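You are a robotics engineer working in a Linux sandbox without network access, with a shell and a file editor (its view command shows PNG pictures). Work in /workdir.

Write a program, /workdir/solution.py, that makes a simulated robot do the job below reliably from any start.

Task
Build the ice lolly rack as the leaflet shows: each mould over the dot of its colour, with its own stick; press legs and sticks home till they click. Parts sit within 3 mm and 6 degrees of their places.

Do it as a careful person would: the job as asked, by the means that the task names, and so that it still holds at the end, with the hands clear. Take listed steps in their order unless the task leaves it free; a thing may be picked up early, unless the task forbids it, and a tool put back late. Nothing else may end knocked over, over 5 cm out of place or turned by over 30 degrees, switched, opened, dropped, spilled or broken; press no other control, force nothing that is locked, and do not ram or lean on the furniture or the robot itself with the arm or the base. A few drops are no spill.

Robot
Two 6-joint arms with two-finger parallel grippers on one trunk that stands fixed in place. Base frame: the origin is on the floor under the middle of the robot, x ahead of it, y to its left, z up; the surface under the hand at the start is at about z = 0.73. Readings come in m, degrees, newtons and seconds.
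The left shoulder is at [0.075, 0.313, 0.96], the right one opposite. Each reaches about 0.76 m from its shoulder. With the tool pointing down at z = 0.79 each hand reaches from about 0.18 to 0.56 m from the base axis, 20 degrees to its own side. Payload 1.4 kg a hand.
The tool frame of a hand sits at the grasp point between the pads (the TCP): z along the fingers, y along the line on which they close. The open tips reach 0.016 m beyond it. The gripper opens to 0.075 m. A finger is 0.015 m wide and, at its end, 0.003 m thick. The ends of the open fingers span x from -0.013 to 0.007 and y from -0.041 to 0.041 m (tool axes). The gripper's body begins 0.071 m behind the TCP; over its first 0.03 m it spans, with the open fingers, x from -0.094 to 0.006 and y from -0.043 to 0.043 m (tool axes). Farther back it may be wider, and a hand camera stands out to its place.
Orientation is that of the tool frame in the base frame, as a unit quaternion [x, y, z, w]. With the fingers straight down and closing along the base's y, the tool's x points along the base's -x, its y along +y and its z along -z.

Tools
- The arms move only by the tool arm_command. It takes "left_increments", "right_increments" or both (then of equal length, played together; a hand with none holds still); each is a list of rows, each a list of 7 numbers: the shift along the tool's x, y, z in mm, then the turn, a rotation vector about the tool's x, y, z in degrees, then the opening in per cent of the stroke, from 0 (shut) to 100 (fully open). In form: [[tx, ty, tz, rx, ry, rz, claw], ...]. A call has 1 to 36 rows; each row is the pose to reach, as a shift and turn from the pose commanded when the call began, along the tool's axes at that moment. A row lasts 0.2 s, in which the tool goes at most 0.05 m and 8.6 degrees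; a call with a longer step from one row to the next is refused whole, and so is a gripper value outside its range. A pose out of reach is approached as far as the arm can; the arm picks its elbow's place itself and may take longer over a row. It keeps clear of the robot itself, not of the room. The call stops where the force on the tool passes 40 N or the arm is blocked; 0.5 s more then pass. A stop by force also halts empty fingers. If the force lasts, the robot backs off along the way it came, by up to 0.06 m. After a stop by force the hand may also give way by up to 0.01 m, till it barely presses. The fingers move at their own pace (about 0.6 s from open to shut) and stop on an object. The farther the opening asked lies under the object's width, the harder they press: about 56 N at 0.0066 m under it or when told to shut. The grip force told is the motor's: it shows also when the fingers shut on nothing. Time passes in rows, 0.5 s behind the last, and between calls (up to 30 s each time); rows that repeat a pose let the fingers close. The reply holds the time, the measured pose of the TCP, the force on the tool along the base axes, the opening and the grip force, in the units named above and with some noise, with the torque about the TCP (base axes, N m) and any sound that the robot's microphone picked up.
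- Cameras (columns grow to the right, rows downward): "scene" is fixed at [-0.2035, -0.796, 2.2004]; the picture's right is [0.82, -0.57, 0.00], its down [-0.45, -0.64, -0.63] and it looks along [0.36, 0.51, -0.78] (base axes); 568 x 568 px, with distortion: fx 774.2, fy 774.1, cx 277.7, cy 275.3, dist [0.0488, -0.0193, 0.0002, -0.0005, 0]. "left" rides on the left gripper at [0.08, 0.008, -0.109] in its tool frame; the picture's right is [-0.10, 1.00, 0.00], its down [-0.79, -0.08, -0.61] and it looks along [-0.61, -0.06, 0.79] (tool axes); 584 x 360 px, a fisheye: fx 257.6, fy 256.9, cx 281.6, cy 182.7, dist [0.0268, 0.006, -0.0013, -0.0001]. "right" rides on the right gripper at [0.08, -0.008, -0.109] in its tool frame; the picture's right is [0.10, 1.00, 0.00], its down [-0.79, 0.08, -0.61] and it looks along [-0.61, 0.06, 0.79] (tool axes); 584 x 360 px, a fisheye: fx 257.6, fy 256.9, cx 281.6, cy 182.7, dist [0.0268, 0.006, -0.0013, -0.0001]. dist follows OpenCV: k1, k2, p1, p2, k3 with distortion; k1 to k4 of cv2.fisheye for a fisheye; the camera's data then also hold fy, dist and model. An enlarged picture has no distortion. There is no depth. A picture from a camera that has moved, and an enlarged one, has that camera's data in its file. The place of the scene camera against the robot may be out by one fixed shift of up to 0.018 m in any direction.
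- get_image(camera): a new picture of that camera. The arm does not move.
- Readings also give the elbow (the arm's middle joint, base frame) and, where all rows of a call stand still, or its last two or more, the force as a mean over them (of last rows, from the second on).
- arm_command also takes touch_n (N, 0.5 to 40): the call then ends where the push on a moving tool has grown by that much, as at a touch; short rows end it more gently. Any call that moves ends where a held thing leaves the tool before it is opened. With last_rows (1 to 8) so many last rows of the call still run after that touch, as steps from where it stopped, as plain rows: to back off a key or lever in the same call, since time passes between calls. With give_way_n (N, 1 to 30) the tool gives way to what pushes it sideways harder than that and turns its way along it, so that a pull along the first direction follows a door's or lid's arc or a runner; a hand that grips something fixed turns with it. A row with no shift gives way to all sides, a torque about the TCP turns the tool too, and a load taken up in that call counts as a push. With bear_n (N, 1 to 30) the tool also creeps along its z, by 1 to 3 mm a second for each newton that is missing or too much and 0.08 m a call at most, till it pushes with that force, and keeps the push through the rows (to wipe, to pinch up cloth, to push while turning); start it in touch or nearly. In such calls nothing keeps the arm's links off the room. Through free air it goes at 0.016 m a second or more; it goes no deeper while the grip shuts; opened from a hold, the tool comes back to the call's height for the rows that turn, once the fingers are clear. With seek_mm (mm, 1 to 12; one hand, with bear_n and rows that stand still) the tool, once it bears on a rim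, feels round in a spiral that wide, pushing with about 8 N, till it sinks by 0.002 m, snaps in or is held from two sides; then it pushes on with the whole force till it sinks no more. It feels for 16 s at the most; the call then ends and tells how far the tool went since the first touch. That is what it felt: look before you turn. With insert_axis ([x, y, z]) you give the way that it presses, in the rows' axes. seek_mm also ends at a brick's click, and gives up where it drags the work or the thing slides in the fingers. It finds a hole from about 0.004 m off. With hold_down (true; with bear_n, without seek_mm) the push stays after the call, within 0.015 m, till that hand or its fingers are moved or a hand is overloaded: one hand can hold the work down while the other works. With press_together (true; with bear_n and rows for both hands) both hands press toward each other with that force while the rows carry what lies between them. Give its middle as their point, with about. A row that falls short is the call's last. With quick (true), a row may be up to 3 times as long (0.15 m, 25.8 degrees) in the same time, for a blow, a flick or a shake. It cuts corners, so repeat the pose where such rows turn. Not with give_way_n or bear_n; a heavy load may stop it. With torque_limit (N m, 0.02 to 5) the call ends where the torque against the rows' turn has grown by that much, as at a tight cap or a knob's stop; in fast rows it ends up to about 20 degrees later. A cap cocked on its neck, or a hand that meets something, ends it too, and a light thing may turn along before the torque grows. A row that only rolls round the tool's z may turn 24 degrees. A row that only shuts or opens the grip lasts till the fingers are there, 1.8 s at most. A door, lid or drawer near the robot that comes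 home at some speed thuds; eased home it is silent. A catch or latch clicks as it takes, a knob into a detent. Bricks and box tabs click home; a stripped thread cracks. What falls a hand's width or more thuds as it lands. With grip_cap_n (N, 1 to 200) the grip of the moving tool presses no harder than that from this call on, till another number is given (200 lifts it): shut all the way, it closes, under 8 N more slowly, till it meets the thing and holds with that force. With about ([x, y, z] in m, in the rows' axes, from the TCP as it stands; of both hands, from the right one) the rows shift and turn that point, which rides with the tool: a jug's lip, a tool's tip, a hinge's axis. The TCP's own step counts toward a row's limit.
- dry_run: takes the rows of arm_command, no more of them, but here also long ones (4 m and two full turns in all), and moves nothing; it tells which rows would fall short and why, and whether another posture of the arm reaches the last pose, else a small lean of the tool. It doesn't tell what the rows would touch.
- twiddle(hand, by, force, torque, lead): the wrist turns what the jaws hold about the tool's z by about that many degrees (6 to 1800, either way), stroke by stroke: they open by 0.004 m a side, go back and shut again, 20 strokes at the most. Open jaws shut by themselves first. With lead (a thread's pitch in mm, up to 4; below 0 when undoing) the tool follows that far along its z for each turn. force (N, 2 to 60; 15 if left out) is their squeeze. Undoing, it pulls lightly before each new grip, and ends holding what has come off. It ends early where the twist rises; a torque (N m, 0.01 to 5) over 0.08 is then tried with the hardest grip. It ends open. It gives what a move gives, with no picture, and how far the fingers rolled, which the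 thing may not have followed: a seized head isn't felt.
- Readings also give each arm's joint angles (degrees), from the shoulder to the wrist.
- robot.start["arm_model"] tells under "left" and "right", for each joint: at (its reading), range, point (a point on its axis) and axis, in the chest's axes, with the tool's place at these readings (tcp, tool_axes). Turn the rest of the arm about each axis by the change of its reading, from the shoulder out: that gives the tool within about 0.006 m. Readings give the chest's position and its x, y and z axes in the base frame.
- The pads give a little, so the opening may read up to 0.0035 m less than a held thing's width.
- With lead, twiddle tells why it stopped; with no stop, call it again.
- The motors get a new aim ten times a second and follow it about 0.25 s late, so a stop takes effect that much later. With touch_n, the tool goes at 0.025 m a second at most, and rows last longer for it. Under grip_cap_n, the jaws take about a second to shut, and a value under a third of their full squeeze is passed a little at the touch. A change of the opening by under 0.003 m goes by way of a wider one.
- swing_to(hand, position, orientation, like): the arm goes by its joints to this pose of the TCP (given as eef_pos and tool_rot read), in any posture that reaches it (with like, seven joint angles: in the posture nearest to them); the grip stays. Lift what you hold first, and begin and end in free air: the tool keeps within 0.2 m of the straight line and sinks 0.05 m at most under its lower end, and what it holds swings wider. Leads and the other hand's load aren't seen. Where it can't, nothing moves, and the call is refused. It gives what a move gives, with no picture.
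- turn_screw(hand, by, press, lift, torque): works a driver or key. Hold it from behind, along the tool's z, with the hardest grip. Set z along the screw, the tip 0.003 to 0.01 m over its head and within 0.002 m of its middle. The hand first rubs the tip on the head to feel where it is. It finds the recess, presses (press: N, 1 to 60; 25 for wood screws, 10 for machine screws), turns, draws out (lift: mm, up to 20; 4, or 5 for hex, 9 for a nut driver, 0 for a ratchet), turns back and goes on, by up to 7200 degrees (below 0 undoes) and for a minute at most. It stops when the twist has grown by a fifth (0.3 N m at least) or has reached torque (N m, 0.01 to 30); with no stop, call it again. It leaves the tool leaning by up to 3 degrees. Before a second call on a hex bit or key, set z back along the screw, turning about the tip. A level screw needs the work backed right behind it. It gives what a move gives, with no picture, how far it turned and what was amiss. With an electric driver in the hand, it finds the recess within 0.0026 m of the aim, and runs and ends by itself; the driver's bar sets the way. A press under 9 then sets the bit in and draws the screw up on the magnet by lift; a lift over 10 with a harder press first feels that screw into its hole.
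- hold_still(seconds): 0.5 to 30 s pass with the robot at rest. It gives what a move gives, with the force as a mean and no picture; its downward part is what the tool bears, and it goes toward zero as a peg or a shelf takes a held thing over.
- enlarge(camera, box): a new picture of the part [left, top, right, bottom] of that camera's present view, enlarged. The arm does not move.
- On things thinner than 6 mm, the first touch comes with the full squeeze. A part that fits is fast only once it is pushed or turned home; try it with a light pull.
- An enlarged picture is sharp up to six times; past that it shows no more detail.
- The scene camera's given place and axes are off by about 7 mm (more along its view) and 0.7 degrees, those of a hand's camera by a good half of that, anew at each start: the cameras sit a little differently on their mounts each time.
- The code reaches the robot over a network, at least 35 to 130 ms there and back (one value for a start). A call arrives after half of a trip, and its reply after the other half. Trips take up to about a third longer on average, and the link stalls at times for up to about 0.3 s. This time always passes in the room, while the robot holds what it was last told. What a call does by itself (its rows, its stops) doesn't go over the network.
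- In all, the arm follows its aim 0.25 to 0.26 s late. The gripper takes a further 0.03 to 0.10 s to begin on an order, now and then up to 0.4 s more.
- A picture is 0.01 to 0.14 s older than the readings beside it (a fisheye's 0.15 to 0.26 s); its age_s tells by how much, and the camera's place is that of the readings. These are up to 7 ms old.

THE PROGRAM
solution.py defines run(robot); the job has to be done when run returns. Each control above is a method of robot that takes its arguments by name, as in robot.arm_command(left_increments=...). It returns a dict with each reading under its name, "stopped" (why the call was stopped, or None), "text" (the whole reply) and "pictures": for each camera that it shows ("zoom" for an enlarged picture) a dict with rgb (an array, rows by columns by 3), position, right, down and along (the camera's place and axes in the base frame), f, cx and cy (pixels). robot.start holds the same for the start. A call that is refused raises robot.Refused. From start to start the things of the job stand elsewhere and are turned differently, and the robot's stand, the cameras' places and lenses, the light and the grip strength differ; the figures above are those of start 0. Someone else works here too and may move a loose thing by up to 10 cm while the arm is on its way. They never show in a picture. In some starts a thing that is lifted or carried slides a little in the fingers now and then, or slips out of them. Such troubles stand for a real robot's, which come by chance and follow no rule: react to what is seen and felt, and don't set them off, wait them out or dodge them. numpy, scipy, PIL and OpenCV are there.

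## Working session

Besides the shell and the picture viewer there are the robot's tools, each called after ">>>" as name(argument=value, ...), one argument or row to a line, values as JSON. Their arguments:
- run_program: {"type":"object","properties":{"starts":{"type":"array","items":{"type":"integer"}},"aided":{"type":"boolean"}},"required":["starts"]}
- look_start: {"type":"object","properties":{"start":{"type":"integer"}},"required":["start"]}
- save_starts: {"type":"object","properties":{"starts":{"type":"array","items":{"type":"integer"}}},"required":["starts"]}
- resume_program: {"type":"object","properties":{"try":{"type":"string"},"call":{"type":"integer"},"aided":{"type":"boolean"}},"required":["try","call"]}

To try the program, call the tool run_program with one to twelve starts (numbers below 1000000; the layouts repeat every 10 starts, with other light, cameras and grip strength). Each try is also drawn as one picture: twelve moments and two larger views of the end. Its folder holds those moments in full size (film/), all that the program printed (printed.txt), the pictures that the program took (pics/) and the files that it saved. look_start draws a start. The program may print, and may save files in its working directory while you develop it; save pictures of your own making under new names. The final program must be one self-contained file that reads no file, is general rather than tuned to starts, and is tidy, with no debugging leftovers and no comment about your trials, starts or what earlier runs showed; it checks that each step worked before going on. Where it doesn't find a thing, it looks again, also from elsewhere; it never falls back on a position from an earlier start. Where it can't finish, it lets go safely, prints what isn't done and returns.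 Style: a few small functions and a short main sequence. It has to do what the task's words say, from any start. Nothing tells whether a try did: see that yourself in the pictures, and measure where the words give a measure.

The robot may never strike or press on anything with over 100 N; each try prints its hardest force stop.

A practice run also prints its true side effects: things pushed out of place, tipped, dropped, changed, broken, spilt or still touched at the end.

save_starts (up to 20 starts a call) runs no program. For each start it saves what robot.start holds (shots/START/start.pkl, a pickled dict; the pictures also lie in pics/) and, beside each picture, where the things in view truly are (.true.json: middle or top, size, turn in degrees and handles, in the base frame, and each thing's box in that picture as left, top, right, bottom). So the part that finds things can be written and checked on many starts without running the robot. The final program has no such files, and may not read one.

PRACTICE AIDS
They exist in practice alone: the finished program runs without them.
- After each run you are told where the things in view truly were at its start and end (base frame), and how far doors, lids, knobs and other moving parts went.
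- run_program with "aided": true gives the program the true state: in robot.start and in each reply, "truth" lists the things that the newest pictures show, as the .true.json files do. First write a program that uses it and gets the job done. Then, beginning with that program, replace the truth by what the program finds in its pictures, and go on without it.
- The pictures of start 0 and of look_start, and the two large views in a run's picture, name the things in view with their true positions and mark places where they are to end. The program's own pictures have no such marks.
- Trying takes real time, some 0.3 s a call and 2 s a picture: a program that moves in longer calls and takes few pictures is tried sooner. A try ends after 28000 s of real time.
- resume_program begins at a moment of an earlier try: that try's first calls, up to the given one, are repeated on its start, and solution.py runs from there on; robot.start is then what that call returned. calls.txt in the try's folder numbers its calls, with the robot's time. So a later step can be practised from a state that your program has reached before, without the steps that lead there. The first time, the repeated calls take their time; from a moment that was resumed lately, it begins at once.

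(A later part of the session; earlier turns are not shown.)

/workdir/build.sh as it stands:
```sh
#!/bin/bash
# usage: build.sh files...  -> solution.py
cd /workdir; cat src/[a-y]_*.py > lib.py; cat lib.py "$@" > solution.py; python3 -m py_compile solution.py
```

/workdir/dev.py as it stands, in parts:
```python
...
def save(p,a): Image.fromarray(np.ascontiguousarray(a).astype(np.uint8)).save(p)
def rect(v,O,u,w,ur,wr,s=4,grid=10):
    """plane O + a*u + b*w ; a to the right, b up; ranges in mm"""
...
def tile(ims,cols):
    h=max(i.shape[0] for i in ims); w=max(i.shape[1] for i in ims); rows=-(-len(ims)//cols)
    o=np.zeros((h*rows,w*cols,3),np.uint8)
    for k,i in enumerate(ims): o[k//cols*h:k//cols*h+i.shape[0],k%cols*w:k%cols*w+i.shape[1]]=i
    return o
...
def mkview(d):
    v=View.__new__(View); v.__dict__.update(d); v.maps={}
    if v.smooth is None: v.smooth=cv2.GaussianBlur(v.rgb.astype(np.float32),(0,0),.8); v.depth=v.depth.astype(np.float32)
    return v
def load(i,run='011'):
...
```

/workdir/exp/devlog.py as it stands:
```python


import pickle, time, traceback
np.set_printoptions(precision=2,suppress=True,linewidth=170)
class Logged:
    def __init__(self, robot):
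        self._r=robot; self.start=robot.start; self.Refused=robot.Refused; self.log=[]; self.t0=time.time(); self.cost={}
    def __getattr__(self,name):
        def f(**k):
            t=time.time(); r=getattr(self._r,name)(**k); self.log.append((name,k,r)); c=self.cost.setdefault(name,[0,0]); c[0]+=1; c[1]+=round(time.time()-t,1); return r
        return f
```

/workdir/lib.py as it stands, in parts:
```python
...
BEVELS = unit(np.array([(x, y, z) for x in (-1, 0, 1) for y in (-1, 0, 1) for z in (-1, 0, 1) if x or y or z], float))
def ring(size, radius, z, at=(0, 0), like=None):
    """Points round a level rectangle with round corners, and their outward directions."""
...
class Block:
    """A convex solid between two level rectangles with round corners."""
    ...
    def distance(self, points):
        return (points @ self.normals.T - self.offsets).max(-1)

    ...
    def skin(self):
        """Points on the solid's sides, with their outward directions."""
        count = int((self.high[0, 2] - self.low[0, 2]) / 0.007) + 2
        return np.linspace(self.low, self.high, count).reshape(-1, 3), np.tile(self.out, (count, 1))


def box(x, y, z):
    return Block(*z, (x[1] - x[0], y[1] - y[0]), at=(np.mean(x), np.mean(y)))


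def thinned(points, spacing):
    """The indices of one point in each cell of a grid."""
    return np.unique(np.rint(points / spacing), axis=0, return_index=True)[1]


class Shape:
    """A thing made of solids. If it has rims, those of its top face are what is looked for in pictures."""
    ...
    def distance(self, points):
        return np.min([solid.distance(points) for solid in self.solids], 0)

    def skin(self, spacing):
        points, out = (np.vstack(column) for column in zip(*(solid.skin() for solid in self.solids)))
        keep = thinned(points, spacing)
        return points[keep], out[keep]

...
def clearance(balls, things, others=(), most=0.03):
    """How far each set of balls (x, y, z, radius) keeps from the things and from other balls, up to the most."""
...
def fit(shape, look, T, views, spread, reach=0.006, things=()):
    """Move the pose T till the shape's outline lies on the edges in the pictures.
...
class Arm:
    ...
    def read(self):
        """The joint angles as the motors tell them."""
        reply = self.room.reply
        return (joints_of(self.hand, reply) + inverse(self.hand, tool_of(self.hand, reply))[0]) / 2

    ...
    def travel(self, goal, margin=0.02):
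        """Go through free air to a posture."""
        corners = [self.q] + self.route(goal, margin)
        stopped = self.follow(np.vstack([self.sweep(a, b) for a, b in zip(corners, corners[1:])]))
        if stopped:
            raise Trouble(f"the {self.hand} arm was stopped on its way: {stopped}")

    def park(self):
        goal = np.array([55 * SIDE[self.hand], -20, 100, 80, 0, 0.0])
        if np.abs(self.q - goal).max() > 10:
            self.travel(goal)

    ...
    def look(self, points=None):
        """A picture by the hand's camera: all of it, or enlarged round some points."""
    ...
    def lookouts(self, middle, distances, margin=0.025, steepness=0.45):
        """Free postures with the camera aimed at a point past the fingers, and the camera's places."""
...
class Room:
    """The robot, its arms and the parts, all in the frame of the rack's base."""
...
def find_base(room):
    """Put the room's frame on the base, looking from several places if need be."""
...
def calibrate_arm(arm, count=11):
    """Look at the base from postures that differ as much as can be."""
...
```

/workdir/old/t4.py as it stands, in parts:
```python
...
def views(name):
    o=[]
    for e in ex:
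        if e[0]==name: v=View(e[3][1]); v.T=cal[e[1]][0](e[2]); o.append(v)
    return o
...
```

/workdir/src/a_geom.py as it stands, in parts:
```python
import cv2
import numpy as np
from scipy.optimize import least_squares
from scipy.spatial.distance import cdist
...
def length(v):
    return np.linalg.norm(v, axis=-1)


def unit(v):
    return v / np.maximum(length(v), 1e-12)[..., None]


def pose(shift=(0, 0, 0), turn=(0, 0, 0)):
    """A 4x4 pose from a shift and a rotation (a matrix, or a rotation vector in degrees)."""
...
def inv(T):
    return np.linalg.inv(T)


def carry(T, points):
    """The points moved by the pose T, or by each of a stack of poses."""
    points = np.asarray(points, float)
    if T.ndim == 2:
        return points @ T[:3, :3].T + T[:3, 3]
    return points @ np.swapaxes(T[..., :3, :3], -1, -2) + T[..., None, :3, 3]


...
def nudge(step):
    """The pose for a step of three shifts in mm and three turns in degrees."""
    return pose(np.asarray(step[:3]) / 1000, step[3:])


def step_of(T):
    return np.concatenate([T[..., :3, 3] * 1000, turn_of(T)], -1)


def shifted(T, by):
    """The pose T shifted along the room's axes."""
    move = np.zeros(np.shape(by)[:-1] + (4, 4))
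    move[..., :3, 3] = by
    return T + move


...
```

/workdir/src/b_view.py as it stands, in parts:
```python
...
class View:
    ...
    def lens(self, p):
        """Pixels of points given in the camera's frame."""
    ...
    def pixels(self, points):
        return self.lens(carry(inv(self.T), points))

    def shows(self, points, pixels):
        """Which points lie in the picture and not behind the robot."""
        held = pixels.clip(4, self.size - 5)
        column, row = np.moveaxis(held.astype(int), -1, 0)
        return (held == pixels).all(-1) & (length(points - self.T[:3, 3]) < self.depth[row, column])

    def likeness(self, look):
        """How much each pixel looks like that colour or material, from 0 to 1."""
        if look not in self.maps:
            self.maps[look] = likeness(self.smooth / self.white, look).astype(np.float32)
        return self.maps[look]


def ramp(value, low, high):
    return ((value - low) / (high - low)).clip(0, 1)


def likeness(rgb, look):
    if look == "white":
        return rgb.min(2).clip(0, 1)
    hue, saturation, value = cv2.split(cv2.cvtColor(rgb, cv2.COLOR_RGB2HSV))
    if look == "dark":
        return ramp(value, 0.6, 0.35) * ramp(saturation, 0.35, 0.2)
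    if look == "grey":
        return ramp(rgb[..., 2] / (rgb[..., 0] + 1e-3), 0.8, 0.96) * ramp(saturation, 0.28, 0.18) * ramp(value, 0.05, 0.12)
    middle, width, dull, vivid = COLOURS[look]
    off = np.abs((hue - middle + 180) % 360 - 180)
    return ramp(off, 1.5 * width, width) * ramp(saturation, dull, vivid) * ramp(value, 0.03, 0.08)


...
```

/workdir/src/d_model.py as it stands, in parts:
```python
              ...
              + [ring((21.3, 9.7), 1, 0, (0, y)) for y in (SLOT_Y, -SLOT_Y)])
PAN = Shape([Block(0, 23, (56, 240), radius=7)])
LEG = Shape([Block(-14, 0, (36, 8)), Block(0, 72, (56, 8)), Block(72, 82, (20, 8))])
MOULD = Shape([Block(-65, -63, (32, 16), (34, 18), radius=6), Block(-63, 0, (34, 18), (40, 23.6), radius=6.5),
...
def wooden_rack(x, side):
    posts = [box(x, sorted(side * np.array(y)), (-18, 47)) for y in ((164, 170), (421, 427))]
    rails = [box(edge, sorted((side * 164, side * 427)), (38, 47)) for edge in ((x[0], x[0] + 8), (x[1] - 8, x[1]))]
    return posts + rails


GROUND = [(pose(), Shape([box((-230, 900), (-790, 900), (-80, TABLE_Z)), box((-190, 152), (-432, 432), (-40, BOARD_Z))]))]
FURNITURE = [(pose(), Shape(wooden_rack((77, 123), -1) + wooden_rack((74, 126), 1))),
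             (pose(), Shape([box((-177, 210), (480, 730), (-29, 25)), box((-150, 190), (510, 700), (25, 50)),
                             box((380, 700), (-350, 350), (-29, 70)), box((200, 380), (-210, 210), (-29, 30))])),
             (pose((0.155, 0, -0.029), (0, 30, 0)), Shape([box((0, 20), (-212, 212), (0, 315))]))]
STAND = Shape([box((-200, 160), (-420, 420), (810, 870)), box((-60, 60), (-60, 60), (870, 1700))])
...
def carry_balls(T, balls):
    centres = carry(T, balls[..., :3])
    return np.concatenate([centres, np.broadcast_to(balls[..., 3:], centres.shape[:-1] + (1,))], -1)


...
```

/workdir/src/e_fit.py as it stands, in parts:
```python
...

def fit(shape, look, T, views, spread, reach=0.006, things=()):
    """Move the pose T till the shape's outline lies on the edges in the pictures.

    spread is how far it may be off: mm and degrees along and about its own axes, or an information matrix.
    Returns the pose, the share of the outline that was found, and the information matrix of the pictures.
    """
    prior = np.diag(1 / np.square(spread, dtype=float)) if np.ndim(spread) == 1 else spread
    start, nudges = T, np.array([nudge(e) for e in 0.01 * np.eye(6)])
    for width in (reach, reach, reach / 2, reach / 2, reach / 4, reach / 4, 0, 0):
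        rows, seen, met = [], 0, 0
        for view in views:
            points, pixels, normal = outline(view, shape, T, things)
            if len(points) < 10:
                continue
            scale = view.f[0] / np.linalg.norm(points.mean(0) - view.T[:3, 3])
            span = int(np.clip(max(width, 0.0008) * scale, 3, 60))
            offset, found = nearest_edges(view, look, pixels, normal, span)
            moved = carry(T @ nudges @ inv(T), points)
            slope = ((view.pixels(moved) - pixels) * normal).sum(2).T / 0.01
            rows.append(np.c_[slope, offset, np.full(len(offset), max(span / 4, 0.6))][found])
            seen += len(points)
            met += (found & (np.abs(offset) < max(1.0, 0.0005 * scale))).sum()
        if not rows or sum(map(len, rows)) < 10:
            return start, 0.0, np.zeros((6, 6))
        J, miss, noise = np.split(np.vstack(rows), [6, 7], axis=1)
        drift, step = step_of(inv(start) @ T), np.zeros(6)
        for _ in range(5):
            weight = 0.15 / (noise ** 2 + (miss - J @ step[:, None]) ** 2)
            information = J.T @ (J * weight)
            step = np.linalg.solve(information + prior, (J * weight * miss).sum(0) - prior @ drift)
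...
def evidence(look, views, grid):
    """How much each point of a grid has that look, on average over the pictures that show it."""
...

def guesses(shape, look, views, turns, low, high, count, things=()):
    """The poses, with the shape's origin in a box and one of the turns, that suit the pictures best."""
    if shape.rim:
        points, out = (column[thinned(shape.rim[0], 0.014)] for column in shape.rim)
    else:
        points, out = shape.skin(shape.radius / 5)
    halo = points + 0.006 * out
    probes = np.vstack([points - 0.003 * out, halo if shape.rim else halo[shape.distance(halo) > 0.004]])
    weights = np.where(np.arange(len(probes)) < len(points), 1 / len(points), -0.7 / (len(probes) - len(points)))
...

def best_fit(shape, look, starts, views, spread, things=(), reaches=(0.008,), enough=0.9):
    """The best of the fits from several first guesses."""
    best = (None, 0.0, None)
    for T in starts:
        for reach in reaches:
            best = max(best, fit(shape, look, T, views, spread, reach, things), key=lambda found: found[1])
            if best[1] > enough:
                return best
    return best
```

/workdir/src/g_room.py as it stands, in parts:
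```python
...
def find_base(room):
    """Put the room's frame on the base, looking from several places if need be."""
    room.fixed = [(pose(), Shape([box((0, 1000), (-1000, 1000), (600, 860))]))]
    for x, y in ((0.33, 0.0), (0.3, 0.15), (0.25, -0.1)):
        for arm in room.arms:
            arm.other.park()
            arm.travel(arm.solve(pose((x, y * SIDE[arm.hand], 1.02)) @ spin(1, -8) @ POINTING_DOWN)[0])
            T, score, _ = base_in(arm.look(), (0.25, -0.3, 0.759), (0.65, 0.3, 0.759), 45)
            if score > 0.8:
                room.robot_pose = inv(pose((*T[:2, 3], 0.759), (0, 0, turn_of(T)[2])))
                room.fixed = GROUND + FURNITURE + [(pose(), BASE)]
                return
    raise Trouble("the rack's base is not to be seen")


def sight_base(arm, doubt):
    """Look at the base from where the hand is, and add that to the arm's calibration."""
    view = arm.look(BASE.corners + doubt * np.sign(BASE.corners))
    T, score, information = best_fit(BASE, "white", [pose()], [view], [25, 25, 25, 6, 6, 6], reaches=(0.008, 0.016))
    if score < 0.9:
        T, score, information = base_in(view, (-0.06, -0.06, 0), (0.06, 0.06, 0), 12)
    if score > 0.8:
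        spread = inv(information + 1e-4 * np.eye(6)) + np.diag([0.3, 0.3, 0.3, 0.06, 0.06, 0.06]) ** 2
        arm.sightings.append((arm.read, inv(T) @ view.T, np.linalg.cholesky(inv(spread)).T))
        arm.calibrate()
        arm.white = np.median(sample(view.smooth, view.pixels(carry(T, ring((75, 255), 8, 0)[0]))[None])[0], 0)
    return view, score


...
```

View /workdir/v/a.png

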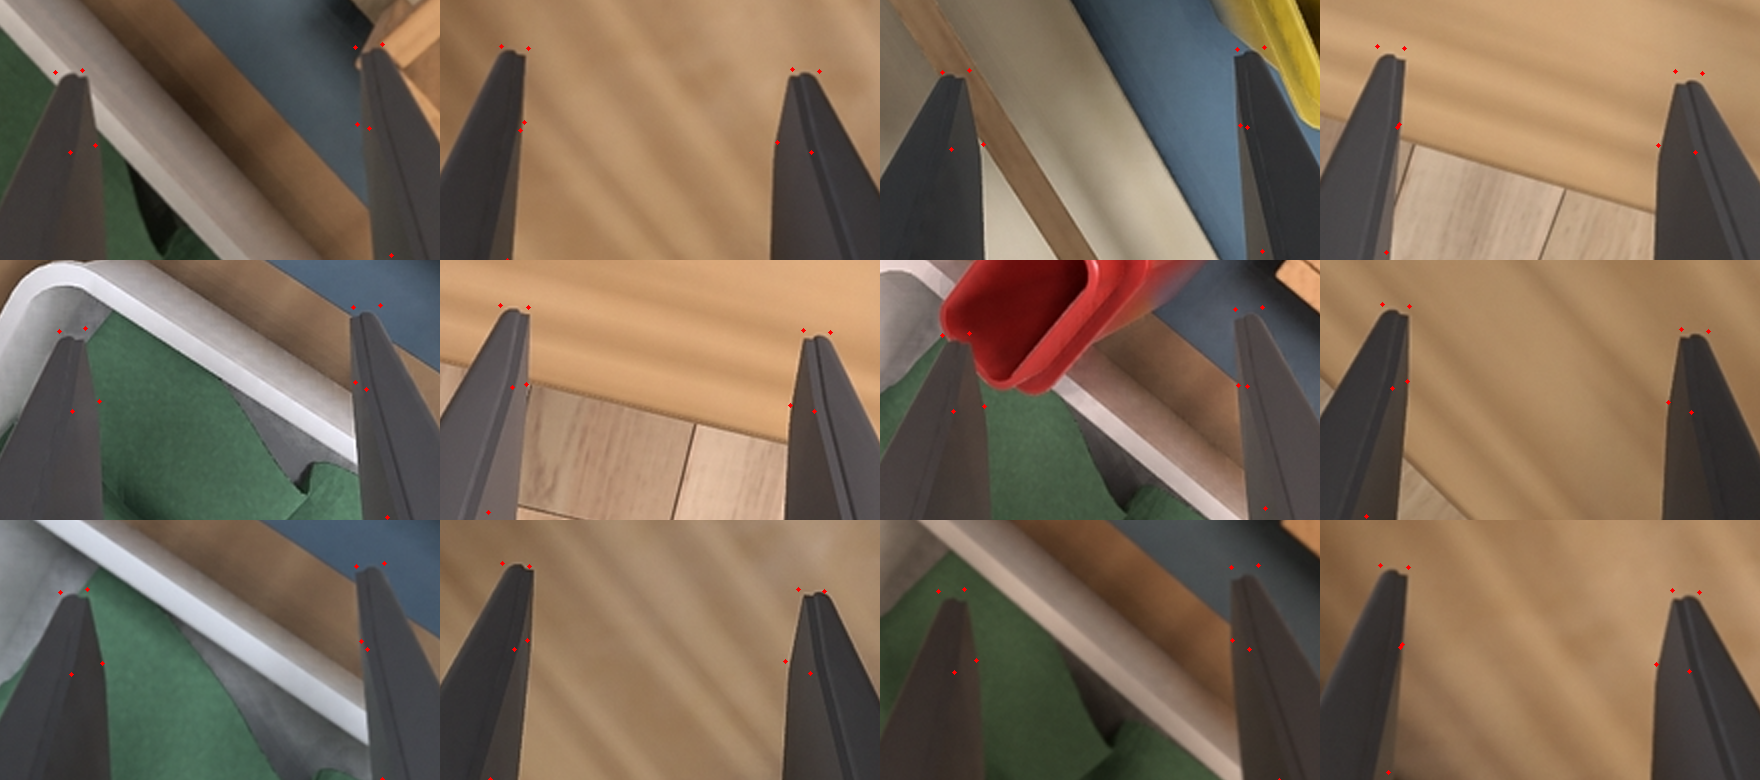

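```bash
cd /workdir && cat > exp/e4.py <<'E'
def shots(arm,middle,half,dirs,dist=(.16,.22)):
    out=[]
    middle=np.array(middle)/1e3; pts=middle+np.array(half)/1e3*BEVELS/np.abs(BEVELS).max(1,keepdims=True)
    for d in dirs:
        q,eyes=arm.lookouts(middle,dist,.015,.3)
        if not len(q): continue
        try: arm.travel(q[np.argmin(length(unit(eyes-middle)-unit(np.array(d,float))))],.015)
        except Trouble as t: print(t); continue
        v=arm.look(pts); v.smooth=None; v.maps={}; v.depth=v.depth.astype(np.float16); out.append(v.__dict__)
    return out
def run(robot):
    room=Room(robot); data={}
    find_base(room)
    room.fixed.append((pose(),Shape([box((-200,350),(-700,600),(-29,85))])))
    for arm in room.arms: calibrate_arm(arm)
    L,R=room.arms
    data['pan']=shots(R,(-118,-332,-7),(35,125,15),[(0,0,1),(1,0,1),(0,1,1),(0,-1,1)],(.22,.26))
    data['panend']=shots(R,(-118,-230,-7),(35,35,15),[(0,0,1),(1,0,.8),(0,1,.8)])
    data['slot']=shots(R,(0,-125,-5),(50,30,10),[(0,0,1),(0,1,1),(0,1,.6),(-1,0,1),(1,0,1)])
    data['bar']=shots(R,(-125,-120,-8),(45,40,10),[(0,0,1),(1,0,.7),(0,-1,.7)])
    R.park()
    data['leg']=shots(L,(-80,255,32),(36,16,52),[(0,-1,.5),(0,-1,1),(-1,-1,1),(1,-1,1),(0,0,1),(-1,0,.7)])
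    pickle.dump(data,open('data.pkl','wb'))
E
./build.sh exp/devlog.py exp/e4.py
```

```text
(no output)
```

>>> run_program(
  starts=[9],
  aided=true,
)

```text
start 9: the program ran to its end; ended at 171 s after 112 calls; force stops 0; side effects: none; picture: runs/012_start9/film.png
truly, at the start (base frame, m): drip pan middle [0.237, -0.392, 0.752], turned -90.0 degrees; rack plate middle [0.23, -0.06, 0.756], turned -90.0 degrees; lolly mould middle [0.401, 0.353, 0.781], turned 35.0 degrees; lolly mould middle [0.389, 0.191, 0.781], turned 46.0 degrees; lolly mould middle [0.502, 0.365, 0.782], turned 48.0 degrees; lolly mould middle [0.311, 0.131, 0.781], turned 169.0 degrees; lolly mould middle [0.526, 0.199, 0.77], turned -159.0 degrees; lolly mould middle [0.326, 0.354, 0.781], turned 147.0 degrees; rack leg middle [0.275, 0.275, 0.791], turned -90.0 degrees; rack leg middle [0.275, 0.195, 0.791], turned -90.0 degrees; lolly stick middle [0.445, 0.0, 0.758], turned 49.0 degrees; lolly stick middle [0.54, -0.41, 0.743], turned 150.0 degrees; lolly stick middle [0.451, -0.175, 0.758], turned 147.0 degrees; lolly stick middle [0.446, -0.383, 0.758], turned -9.0 degrees; lolly stick middle [0.302, -0.276, 0.758], turned -63.0 degrees; lolly stick middle [0.363, -0.449, 0.758], turned -33.0 degrees
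truly, at the end (base frame, m): drip pan middle [0.237, -0.392, 0.752], turned -90.0 degrees; rack plate middle [0.23, -0.06, 0.756], turned -90.0 degrees; lolly mould middle [0.401, 0.353, 0.781], turned 35.0 degrees; lolly mould middle [0.389, 0.191, 0.781], turned 46.0 degrees; lolly mould middle [0.502, 0.365, 0.782], turned 48.0 degrees; lolly mould middle [0.311, 0.131, 0.781], turned 169.0 degrees; lolly mould middle [0.526, 0.199, 0.77], turned -159.0 degrees; lolly mould middle [0.326, 0.354, 0.781], turned 147.0 degrees; rack leg middle [0.275, 0.275, 0.791], turned -90.0 degrees; rack leg middle [0.275, 0.195, 0.791], turned -90.0 degrees; lolly stick middle [0.445, 0.0, 0.758], turned 49.0 degrees; lolly stick middle [0.54, -0.41, 0.743], turned 150.0 degrees; lolly stick middle [0.451, -0.175, 0.758], turned 147.0 degrees; lolly stick middle [0.446, -0.383, 0.758], turned -9.0 degrees; lolly stick middle [0.302, -0.276, 0.758], turned -63.0 degrees; lolly stick middle [0.363, -0.449, 0.758], turned -33.0 degrees
```

```bash
cd /workdir && cat > t11.py <<'E'
from dev import *
D={k:[mkview(v) for v in V] for k,V in pickle.load(open('runs/012_start9/data.pkl','rb')).items()}
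if __name__=='__main__':
    ims=[cv2.resize(v.rgb,None,fx=.6,fy=.6,interpolation=cv2.INTER_AREA) for k in D for v in D[k]]; print({k:len(D[k]) for k in D})
    save('v/a.png',tile(ims,6))
E
python3 t11.py
```

```text
{'pan': 4, 'panend': 0, 'slot': 0, 'bar': 0, 'leg': 6}
```

View /workdir/v/a.png

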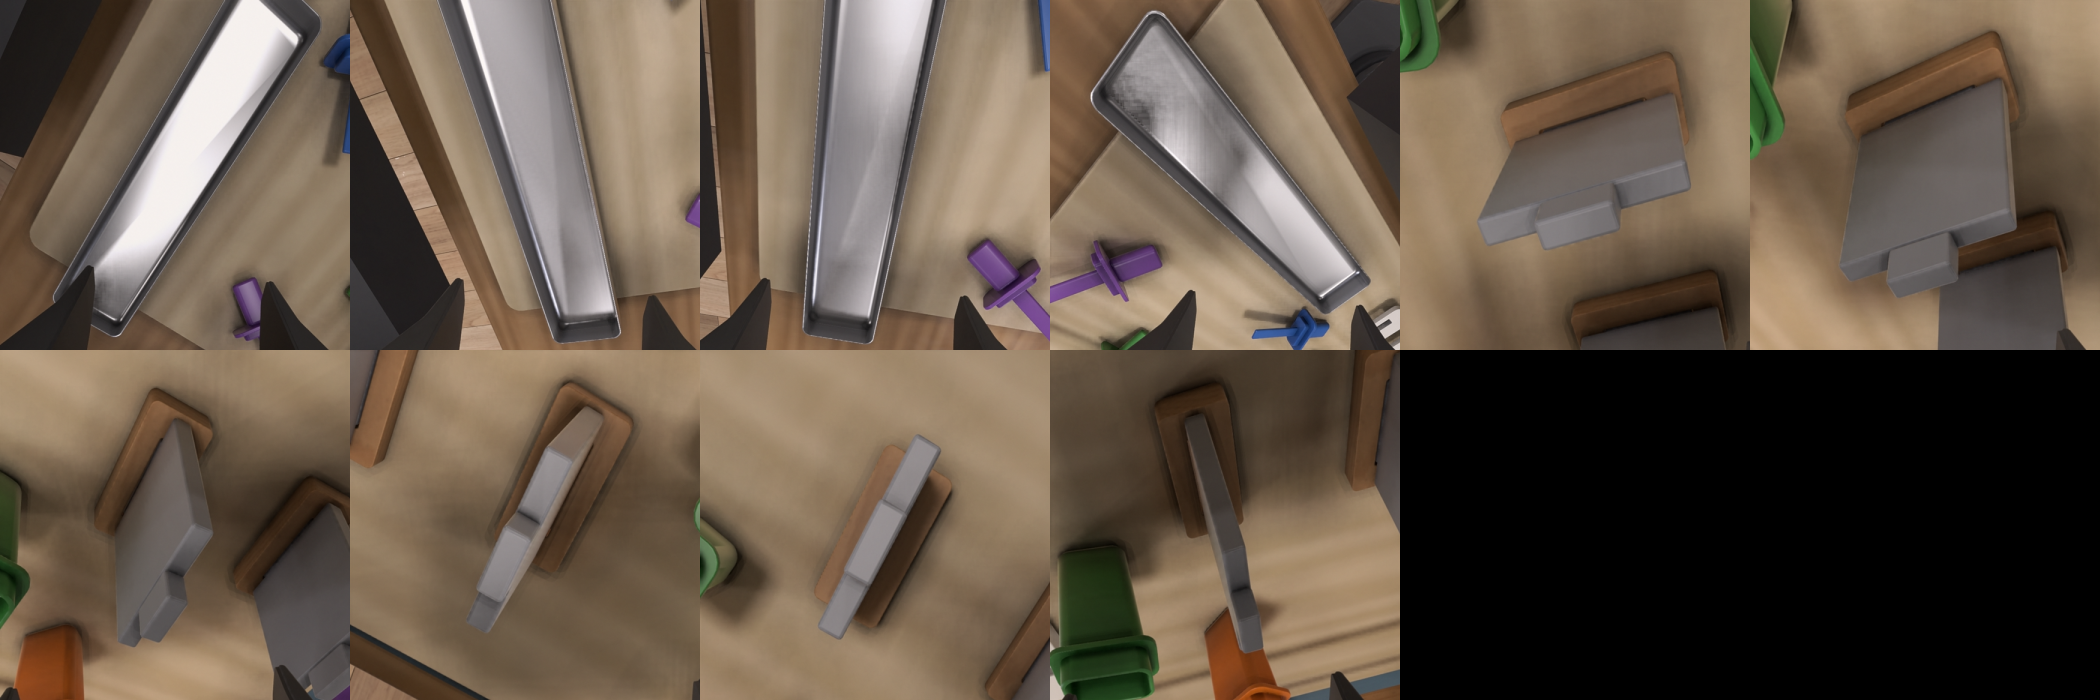

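```bash
cd /workdir && cat > t12.py <<'E'
from t11 import *
L=D['leg']
ims=[rect(L[k],(-.08,.251,0),X,Z,(-42,42),(-22,88),5) for k in (0,1,2)]+[rect(L[k],(-.08,.255,-.006),X,Y,(-42,42),(-25,25),5) for k in (3,)]
ims+=[rect(L[k],(-.08,.255,.08),X,Y,(-42,42),(-25,25),5) for k in (4,)]
save('v/a.png',tile(ims,5))
P=D['pan']
save('v/b.png',tile([rect(P[k],(-.118,-.332,.005),Y,-X,(-130,130),(-35,35),5) for k in range(4)],1))
E
python3 t12.py
```

```text
(no output)
```

View /workdir/v/a.png

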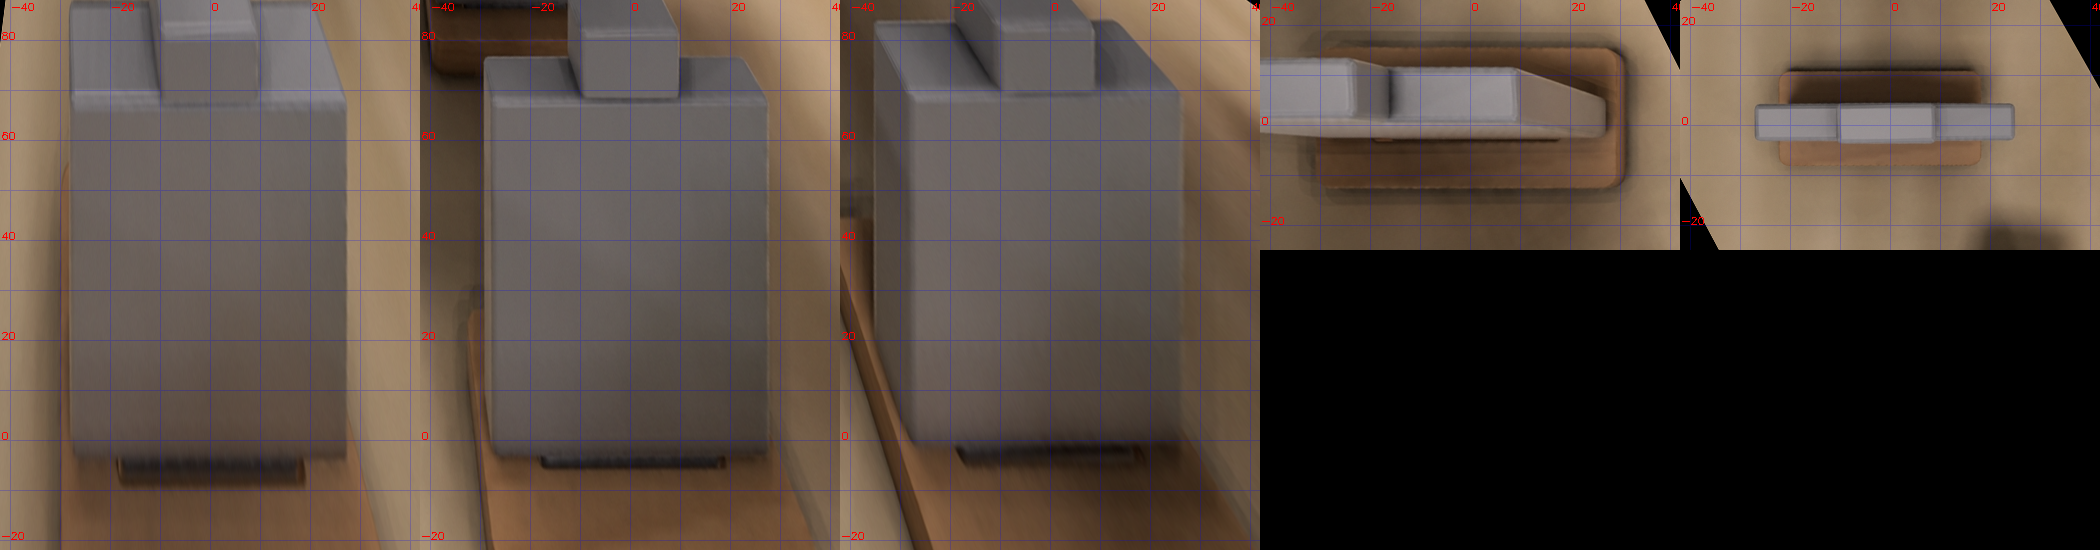

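View /workdir/v/b.png

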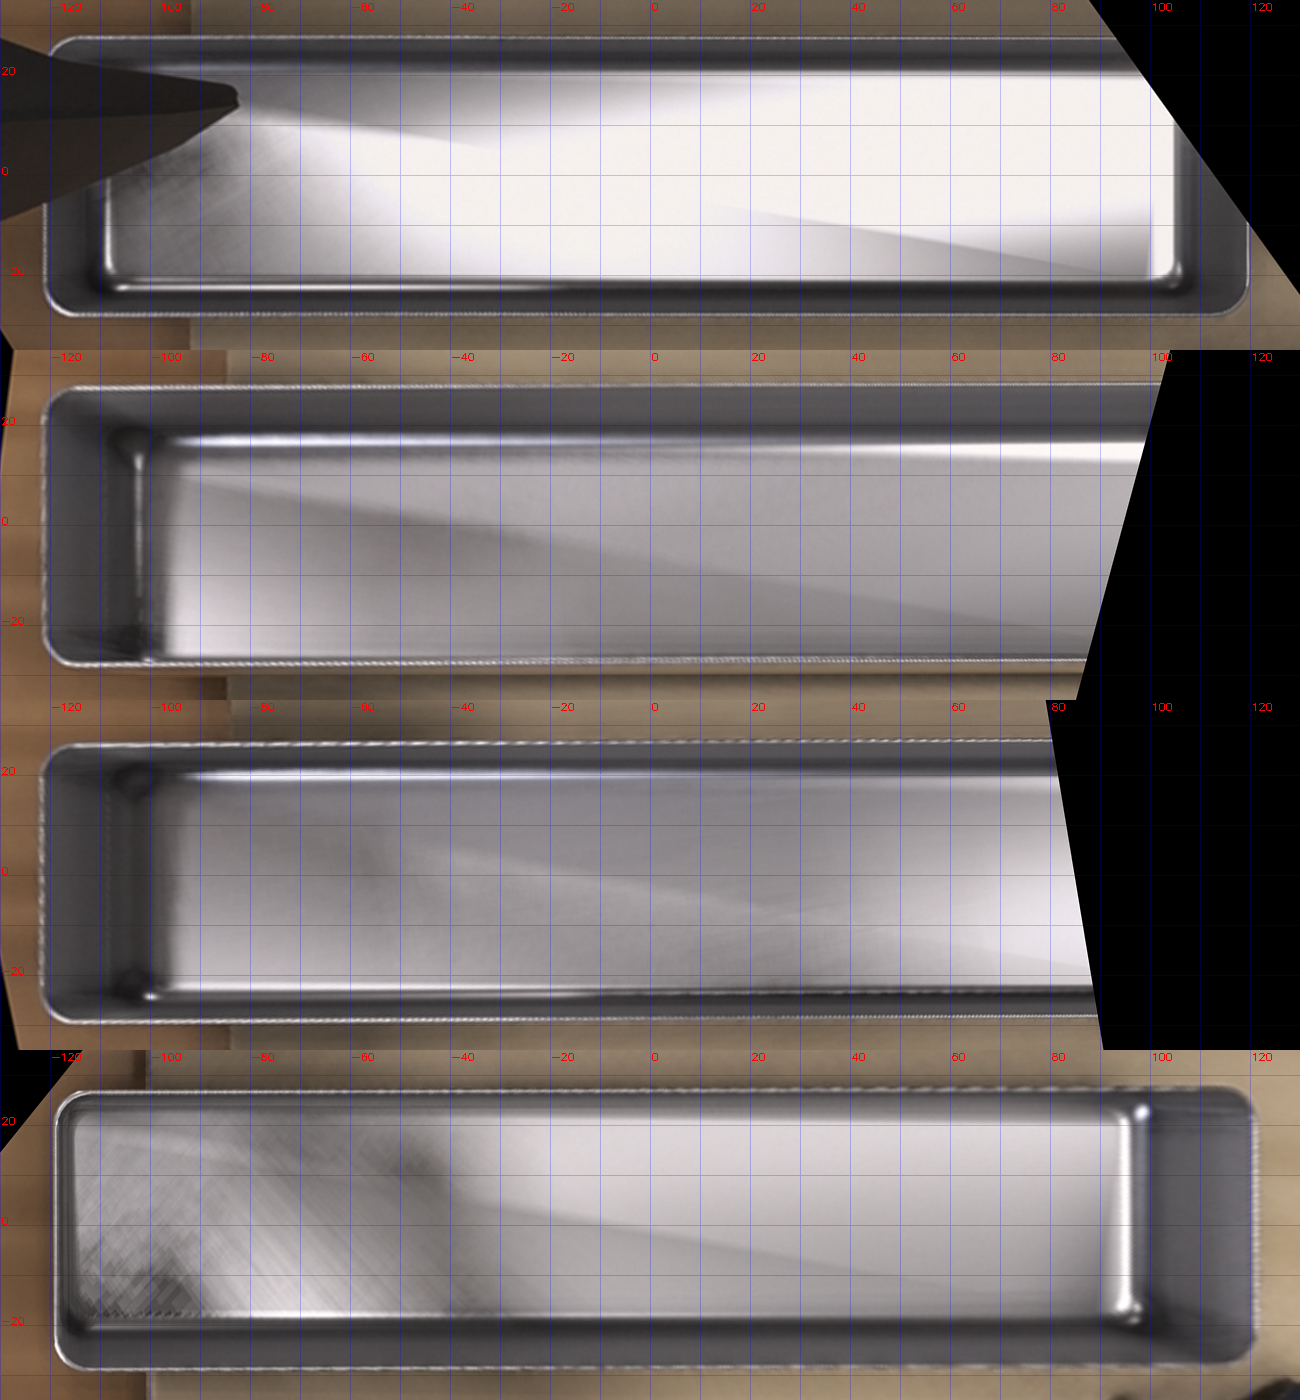

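```bash
cd /workdir && cat > t13.py <<'E'
from t11 import *
L=D['leg']
for body,top in ((68,12),(70,10),(70,12),(70,14),(71,12),(72,10),(72,12),(69,12)):
    S=Shape([Block(0,body,(56,8),radius=1),Block(body,body+top,(20,8),radius=1)])
    R=[fit(S,'grey',pose((-.08,.255,.08-(body+top)/1e3)),[v],[5,5,5,1,1,1],.004) for v in L]
    print(body,top,np.array([r[1] for r in R]),np.array([step_of(r[0])[:3] for r in R]).mean(0),np.array([step_of(r[0])[:3] for r in R]).std(0))
S=Shape([Block(0,23,(56,240),radius=7)],rims=[ring((56,240),7,23)])
for v in D['pan']:
    T,s,_=fit(S,'grey',pose((-.118,-.332,-.018)),[v],[5,5,5,1,1,1],.004); print(step_of(T),s)
room=load(9); 
ims=[]
for v in room.views:
    p=np.array([[-.125,.12,-.006],[-.125,-.12,-.006]])
    for q in p:
        if v.shows(q[None],v.pixels(q[None]))[0] and length(q-v.T[:3,3])<.36: ims.append(rect(v,(-.125,q[1],-.008),X,Y,(-50,50),(-45,45),3))
save('v/a.png',tile(ims,6))
E
python3 t13.py
```

```text
68 12 [0.72 0.64 0.63 0.6  1.   0.65] [-79.82 256.04  -1.97] [1.22 1.22 1.89]
70 10 [0.72 0.67 0.59 0.56 0.99 0.65] [-79.73 256.19  -3.67] [1.24 1.03 2.33]
70 12 [0.72 0.68 0.62 0.6  1.   0.67] [-79.65 256.17  -3.78] [1.18 1.03 2.25]
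70 14 [0.81 0.75 0.73 0.61 1.   0.7 ] [-79.34 256.18  -4.41] [1.14 1.07 1.66]
71 12 [0.72 0.68 0.62 0.6  1.   0.66] [-79.41 256.28  -4.89] [1.12 1.   2.09]
72 10 [0.73 0.66 0.56 0.56 0.99 0.62] [-79.45 256.38  -5.15] [1.21 1.08 2.67]
72 12 [0.73 0.72 0.62 0.6  1.   0.62] [-79.57 256.37  -5.82] [1.35 1.06 2.29]
69 12 [0.73 0.66 0.63 0.59 1.   0.68] [-79.89 256.09  -2.64] [1.36 1.11 2.4 ]
[-117.8  -332.78  -16.17   -0.43   -0.04   -0.06] 0.9692307692307692
[-118.09 -331.24  -17.08   -0.58   -0.04    0.4 ] 0.9022556390977443
[-116.93 -331.22  -16.98   -0.71   -0.15    0.33] 0.96875
[-117.61 -331.57  -17.43   -0.44    0.16    0.24] 0.9195402298850575
```

View /workdir/v/a.png

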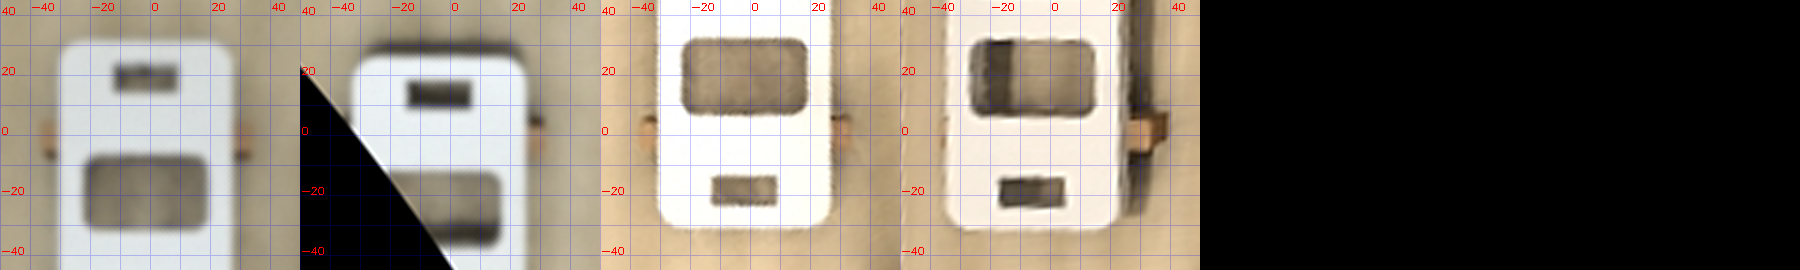

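```bash
cd /workdir && python3 - <<'E'
s=open('src/b_view.py').read()
s=s.replace('''    if look == "dark":
        return ramp(value, 0.6, 0.35) * ramp(saturation, 0.35, 0.2)
    if look == "grey":
        return ramp(rgb[..., 2] / (rgb[..., 0] + 1e-3), 0.8, 0.96) * ramp(saturation, 0.28, 0.18) * ramp(value, 0.05, 0.12)
''','''    if look == "grey":
        return ramp(saturation, 0.36, 0.08) * ramp(value, 1.4, 0.5) * ramp(value, 0.04, 0.1)
''')
s=s.replace('''    def likeness(self, look):''','''    def without(self, things):
        """This picture with the things blotted out."""
        view = copy.copy(self)
        view.depth = self.depth.copy()
        for T, shape in things:
            for solid in shape.solids:
                corners = carry(inv(self.T) @ T, solid.corners)
                corners = corners[corners[:, 2] > 0.2 * length(corners)]
                if len(corners):
                    cv2.fillConvexPoly(view.depth, cv2.convexHull(np.rint(self.lens(corners)).astype(np.int32)), 0)
        return view

    def likeness(self, look):''')
open('src/b_view.py','w').write(s)
s=open('src/a_geom.py').read()
s=s.replace("import cv2\n","import copy\n\nimport cv2\n").replace("from scipy.optimize","from scipy import ndimage\nfrom scipy.optimize")
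open('src/a_geom.py','w').write(s)
s=open('src/d_model.py').read()
s=s.replace("PAN = Shape([Block(0, 23, (56, 240), radius=7)])","PAN = Shape([Block(0, 23, (56, 240), radius=7)], rims=[ring((56, 240), 7, 23)])")
s=s.replace("LEG = Shape([Block(-14, 0, (36, 8)), Block(0, 72, (56, 8)), Block(72, 82, (20, 8))])","LEG = Shape([Block(-12, 0, (36, 8), radius=1), Block(0, 70, (56, 8), radius=1), Block(70, 84, (20, 8), radius=1)])")
s=s.replace('''FURNITURE = [(pose(), Shape(wooden_rack((77, 123), -1) + wooden_rack((74, 126), 1))),
''','''FURNITURE = [(pose(), Shape(wooden_rack((77, 123), -1) + wooden_rack((74, 126), 1))),
             (pose(), Shape([Block(-18, -4, (62, 28), radius=4, at=(-80, y)) for y in (255, 335)]
                            + [Block(-18, -6, (70, 10), at=(-125, y)) for y in (120, -120)])),
''')
open('src/d_model.py','w').write(s)
s=open('src/e_fit.py').read()
s=s.replace("def fit(shape, look, T, views, spread, reach=0.006, things=()):","def fit(shape, look, T, views, spread, reach=0.006, things=()):")
s=s.replace("met += (found & (np.abs(offset) < max(1.0, 0.0005 * scale))).sum()","met += (found & (np.abs(offset) < max(1.0, slack * scale))).sum()")
s=s.replace("    start, nudges = T, np.array([nudge(e) for e in 0.01 * np.eye(6)])\n","    start, nudges = T, np.array([nudge(e) for e in 0.01 * np.eye(6)])\n    slack = 0.0005 if len(views) == 1 else 0.0016\n")
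s=s.replace("span = int(np.clip(max(width, 0.0008) * scale, 3, 60))","span = int(np.clip(max(width, 1.6 * slack) * scale, 3, 60))")
i=s.index("def guesses"); j=s.index("def best_fit")
s=s[:i]+'''def lattice(low, high, cell):
    return np.stack(np.meshgrid(*(np.arange(a, b + cell / 2, cell) for a, b in zip(low, high)), indexing="ij"), -1)


def hot_spots(look, views, low, high, count):
    """The places in a box round which most has that look."""
    grid = lattice(low, high, 0.008)
    heat = ndimage.gaussian_filter(evidence(look, views, grid) ** 3, 1)
    peaks = (heat == ndimage.maximum_filter(heat, 11)) & (heat > 0.01)
    return grid[peaks][np.argsort(-heat[peaks])[:count]]


def guesses(shape, look, views, turns, low, high, count, things=(), cell=0.005):
    """The poses, with the shape's middle in a box and one of the turns, that suit the pictures best."""
    if shape.rim:
        points, out = (column[thinned(shape.rim[0], 0.014)] for column in shape.rim)
    else:
        points, out = shape.skin(shape.radius / 5)
    halo = points + 0.006 * out
    probes = np.vstack([points - 0.003 * out, halo if shape.rim else halo[shape.distance(halo) > 0.004]])
    weights = np.where(np.arange(len(probes)) < len(points), 1 / len(points), -0.7 / (len(probes) - len(points)))
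    turns = turns @ pose(-shape.middle)
    offsets = np.rint(carry(turns, probes) / cell).astype(int)
    before, after = offsets.min((0, 1)).clip(None, 0), offsets.max((0, 1)).clip(0)
    spots = lattice((0, 0, 0), np.rint(np.subtract(high, low) / cell), 1).reshape(-1, 3).astype(int)
    volume = evidence(look, views, lattice(before, spots[-1] + after, 1) * cell + low).astype(np.float32)
    stride = np.array(volume.strides) // volume.itemsize
    volume, index = volume.ravel(), (spots - before) @ stride
    keep = np.argsort(-ndimage.uniform_filter(volume[index].reshape(spots[-1] + 1), 3).ravel())
    keep = keep if shape.rim else keep[:int(4e7 / offsets[..., 0].size)]
    spots, index = spots[keep], index[keep]
    scores = np.array([weights.astype(np.float32) @ volume[index + steps[:, None]] for steps in offsets @ stride])
    best = np.unravel_index(np.argsort(-scores.ravel())[:2000], scores.shape)
    poses, found = shifted(turns[best[0]], spots[best[1]] * cell + low), []
    poses = poses[clearance(carry_balls(poses, np.c_[points, 0 * points[:, 0]]), things, most=0.001) > -0.009]
    while len(poses) and len(found) < count:
        found.append(poses[0])
        marks = carry(poses, shape.solids[0].box)
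        apart = [length(marks[:, order] - marks[0]).max(1) for order in (range(8), (6, 7, 4, 5, 2, 3, 0, 1))]
        poses = poses[np.minimum(*apart) > 0.014]
    return found


'''+s[j:]
open('src/e_fit.py','w').write(s)
s=open('src/g_room.py').read()
s=s.replace("(0.25, -0.3, 0.759), (0.65, 0.3, 0.759)","(0.25, -0.3, 0.75), (0.65, 0.3, 0.75)").replace("(-0.06, -0.06, 0), (0.06, 0.06, 0)","(-0.06, -0.06, -0.009), (0.06, 0.06, -0.009)")
open('src/g_room.py','w').write(s)
E
./build.sh exp/none.py
cat > t14.py <<'E'
from dev import *
room=load(int(sys.argv[1])); ims=[]
for k in (1,4,7,10,13):
    v=room.views[k]; ims+=[v.rgb]+[np.repeat((v.likeness(l)*255)[...,None],3,2) for l in ('grey','white')]
save('v/a.png',tile(ims,3))
E
python3 t14.py 1
```

```text
(no output)
```

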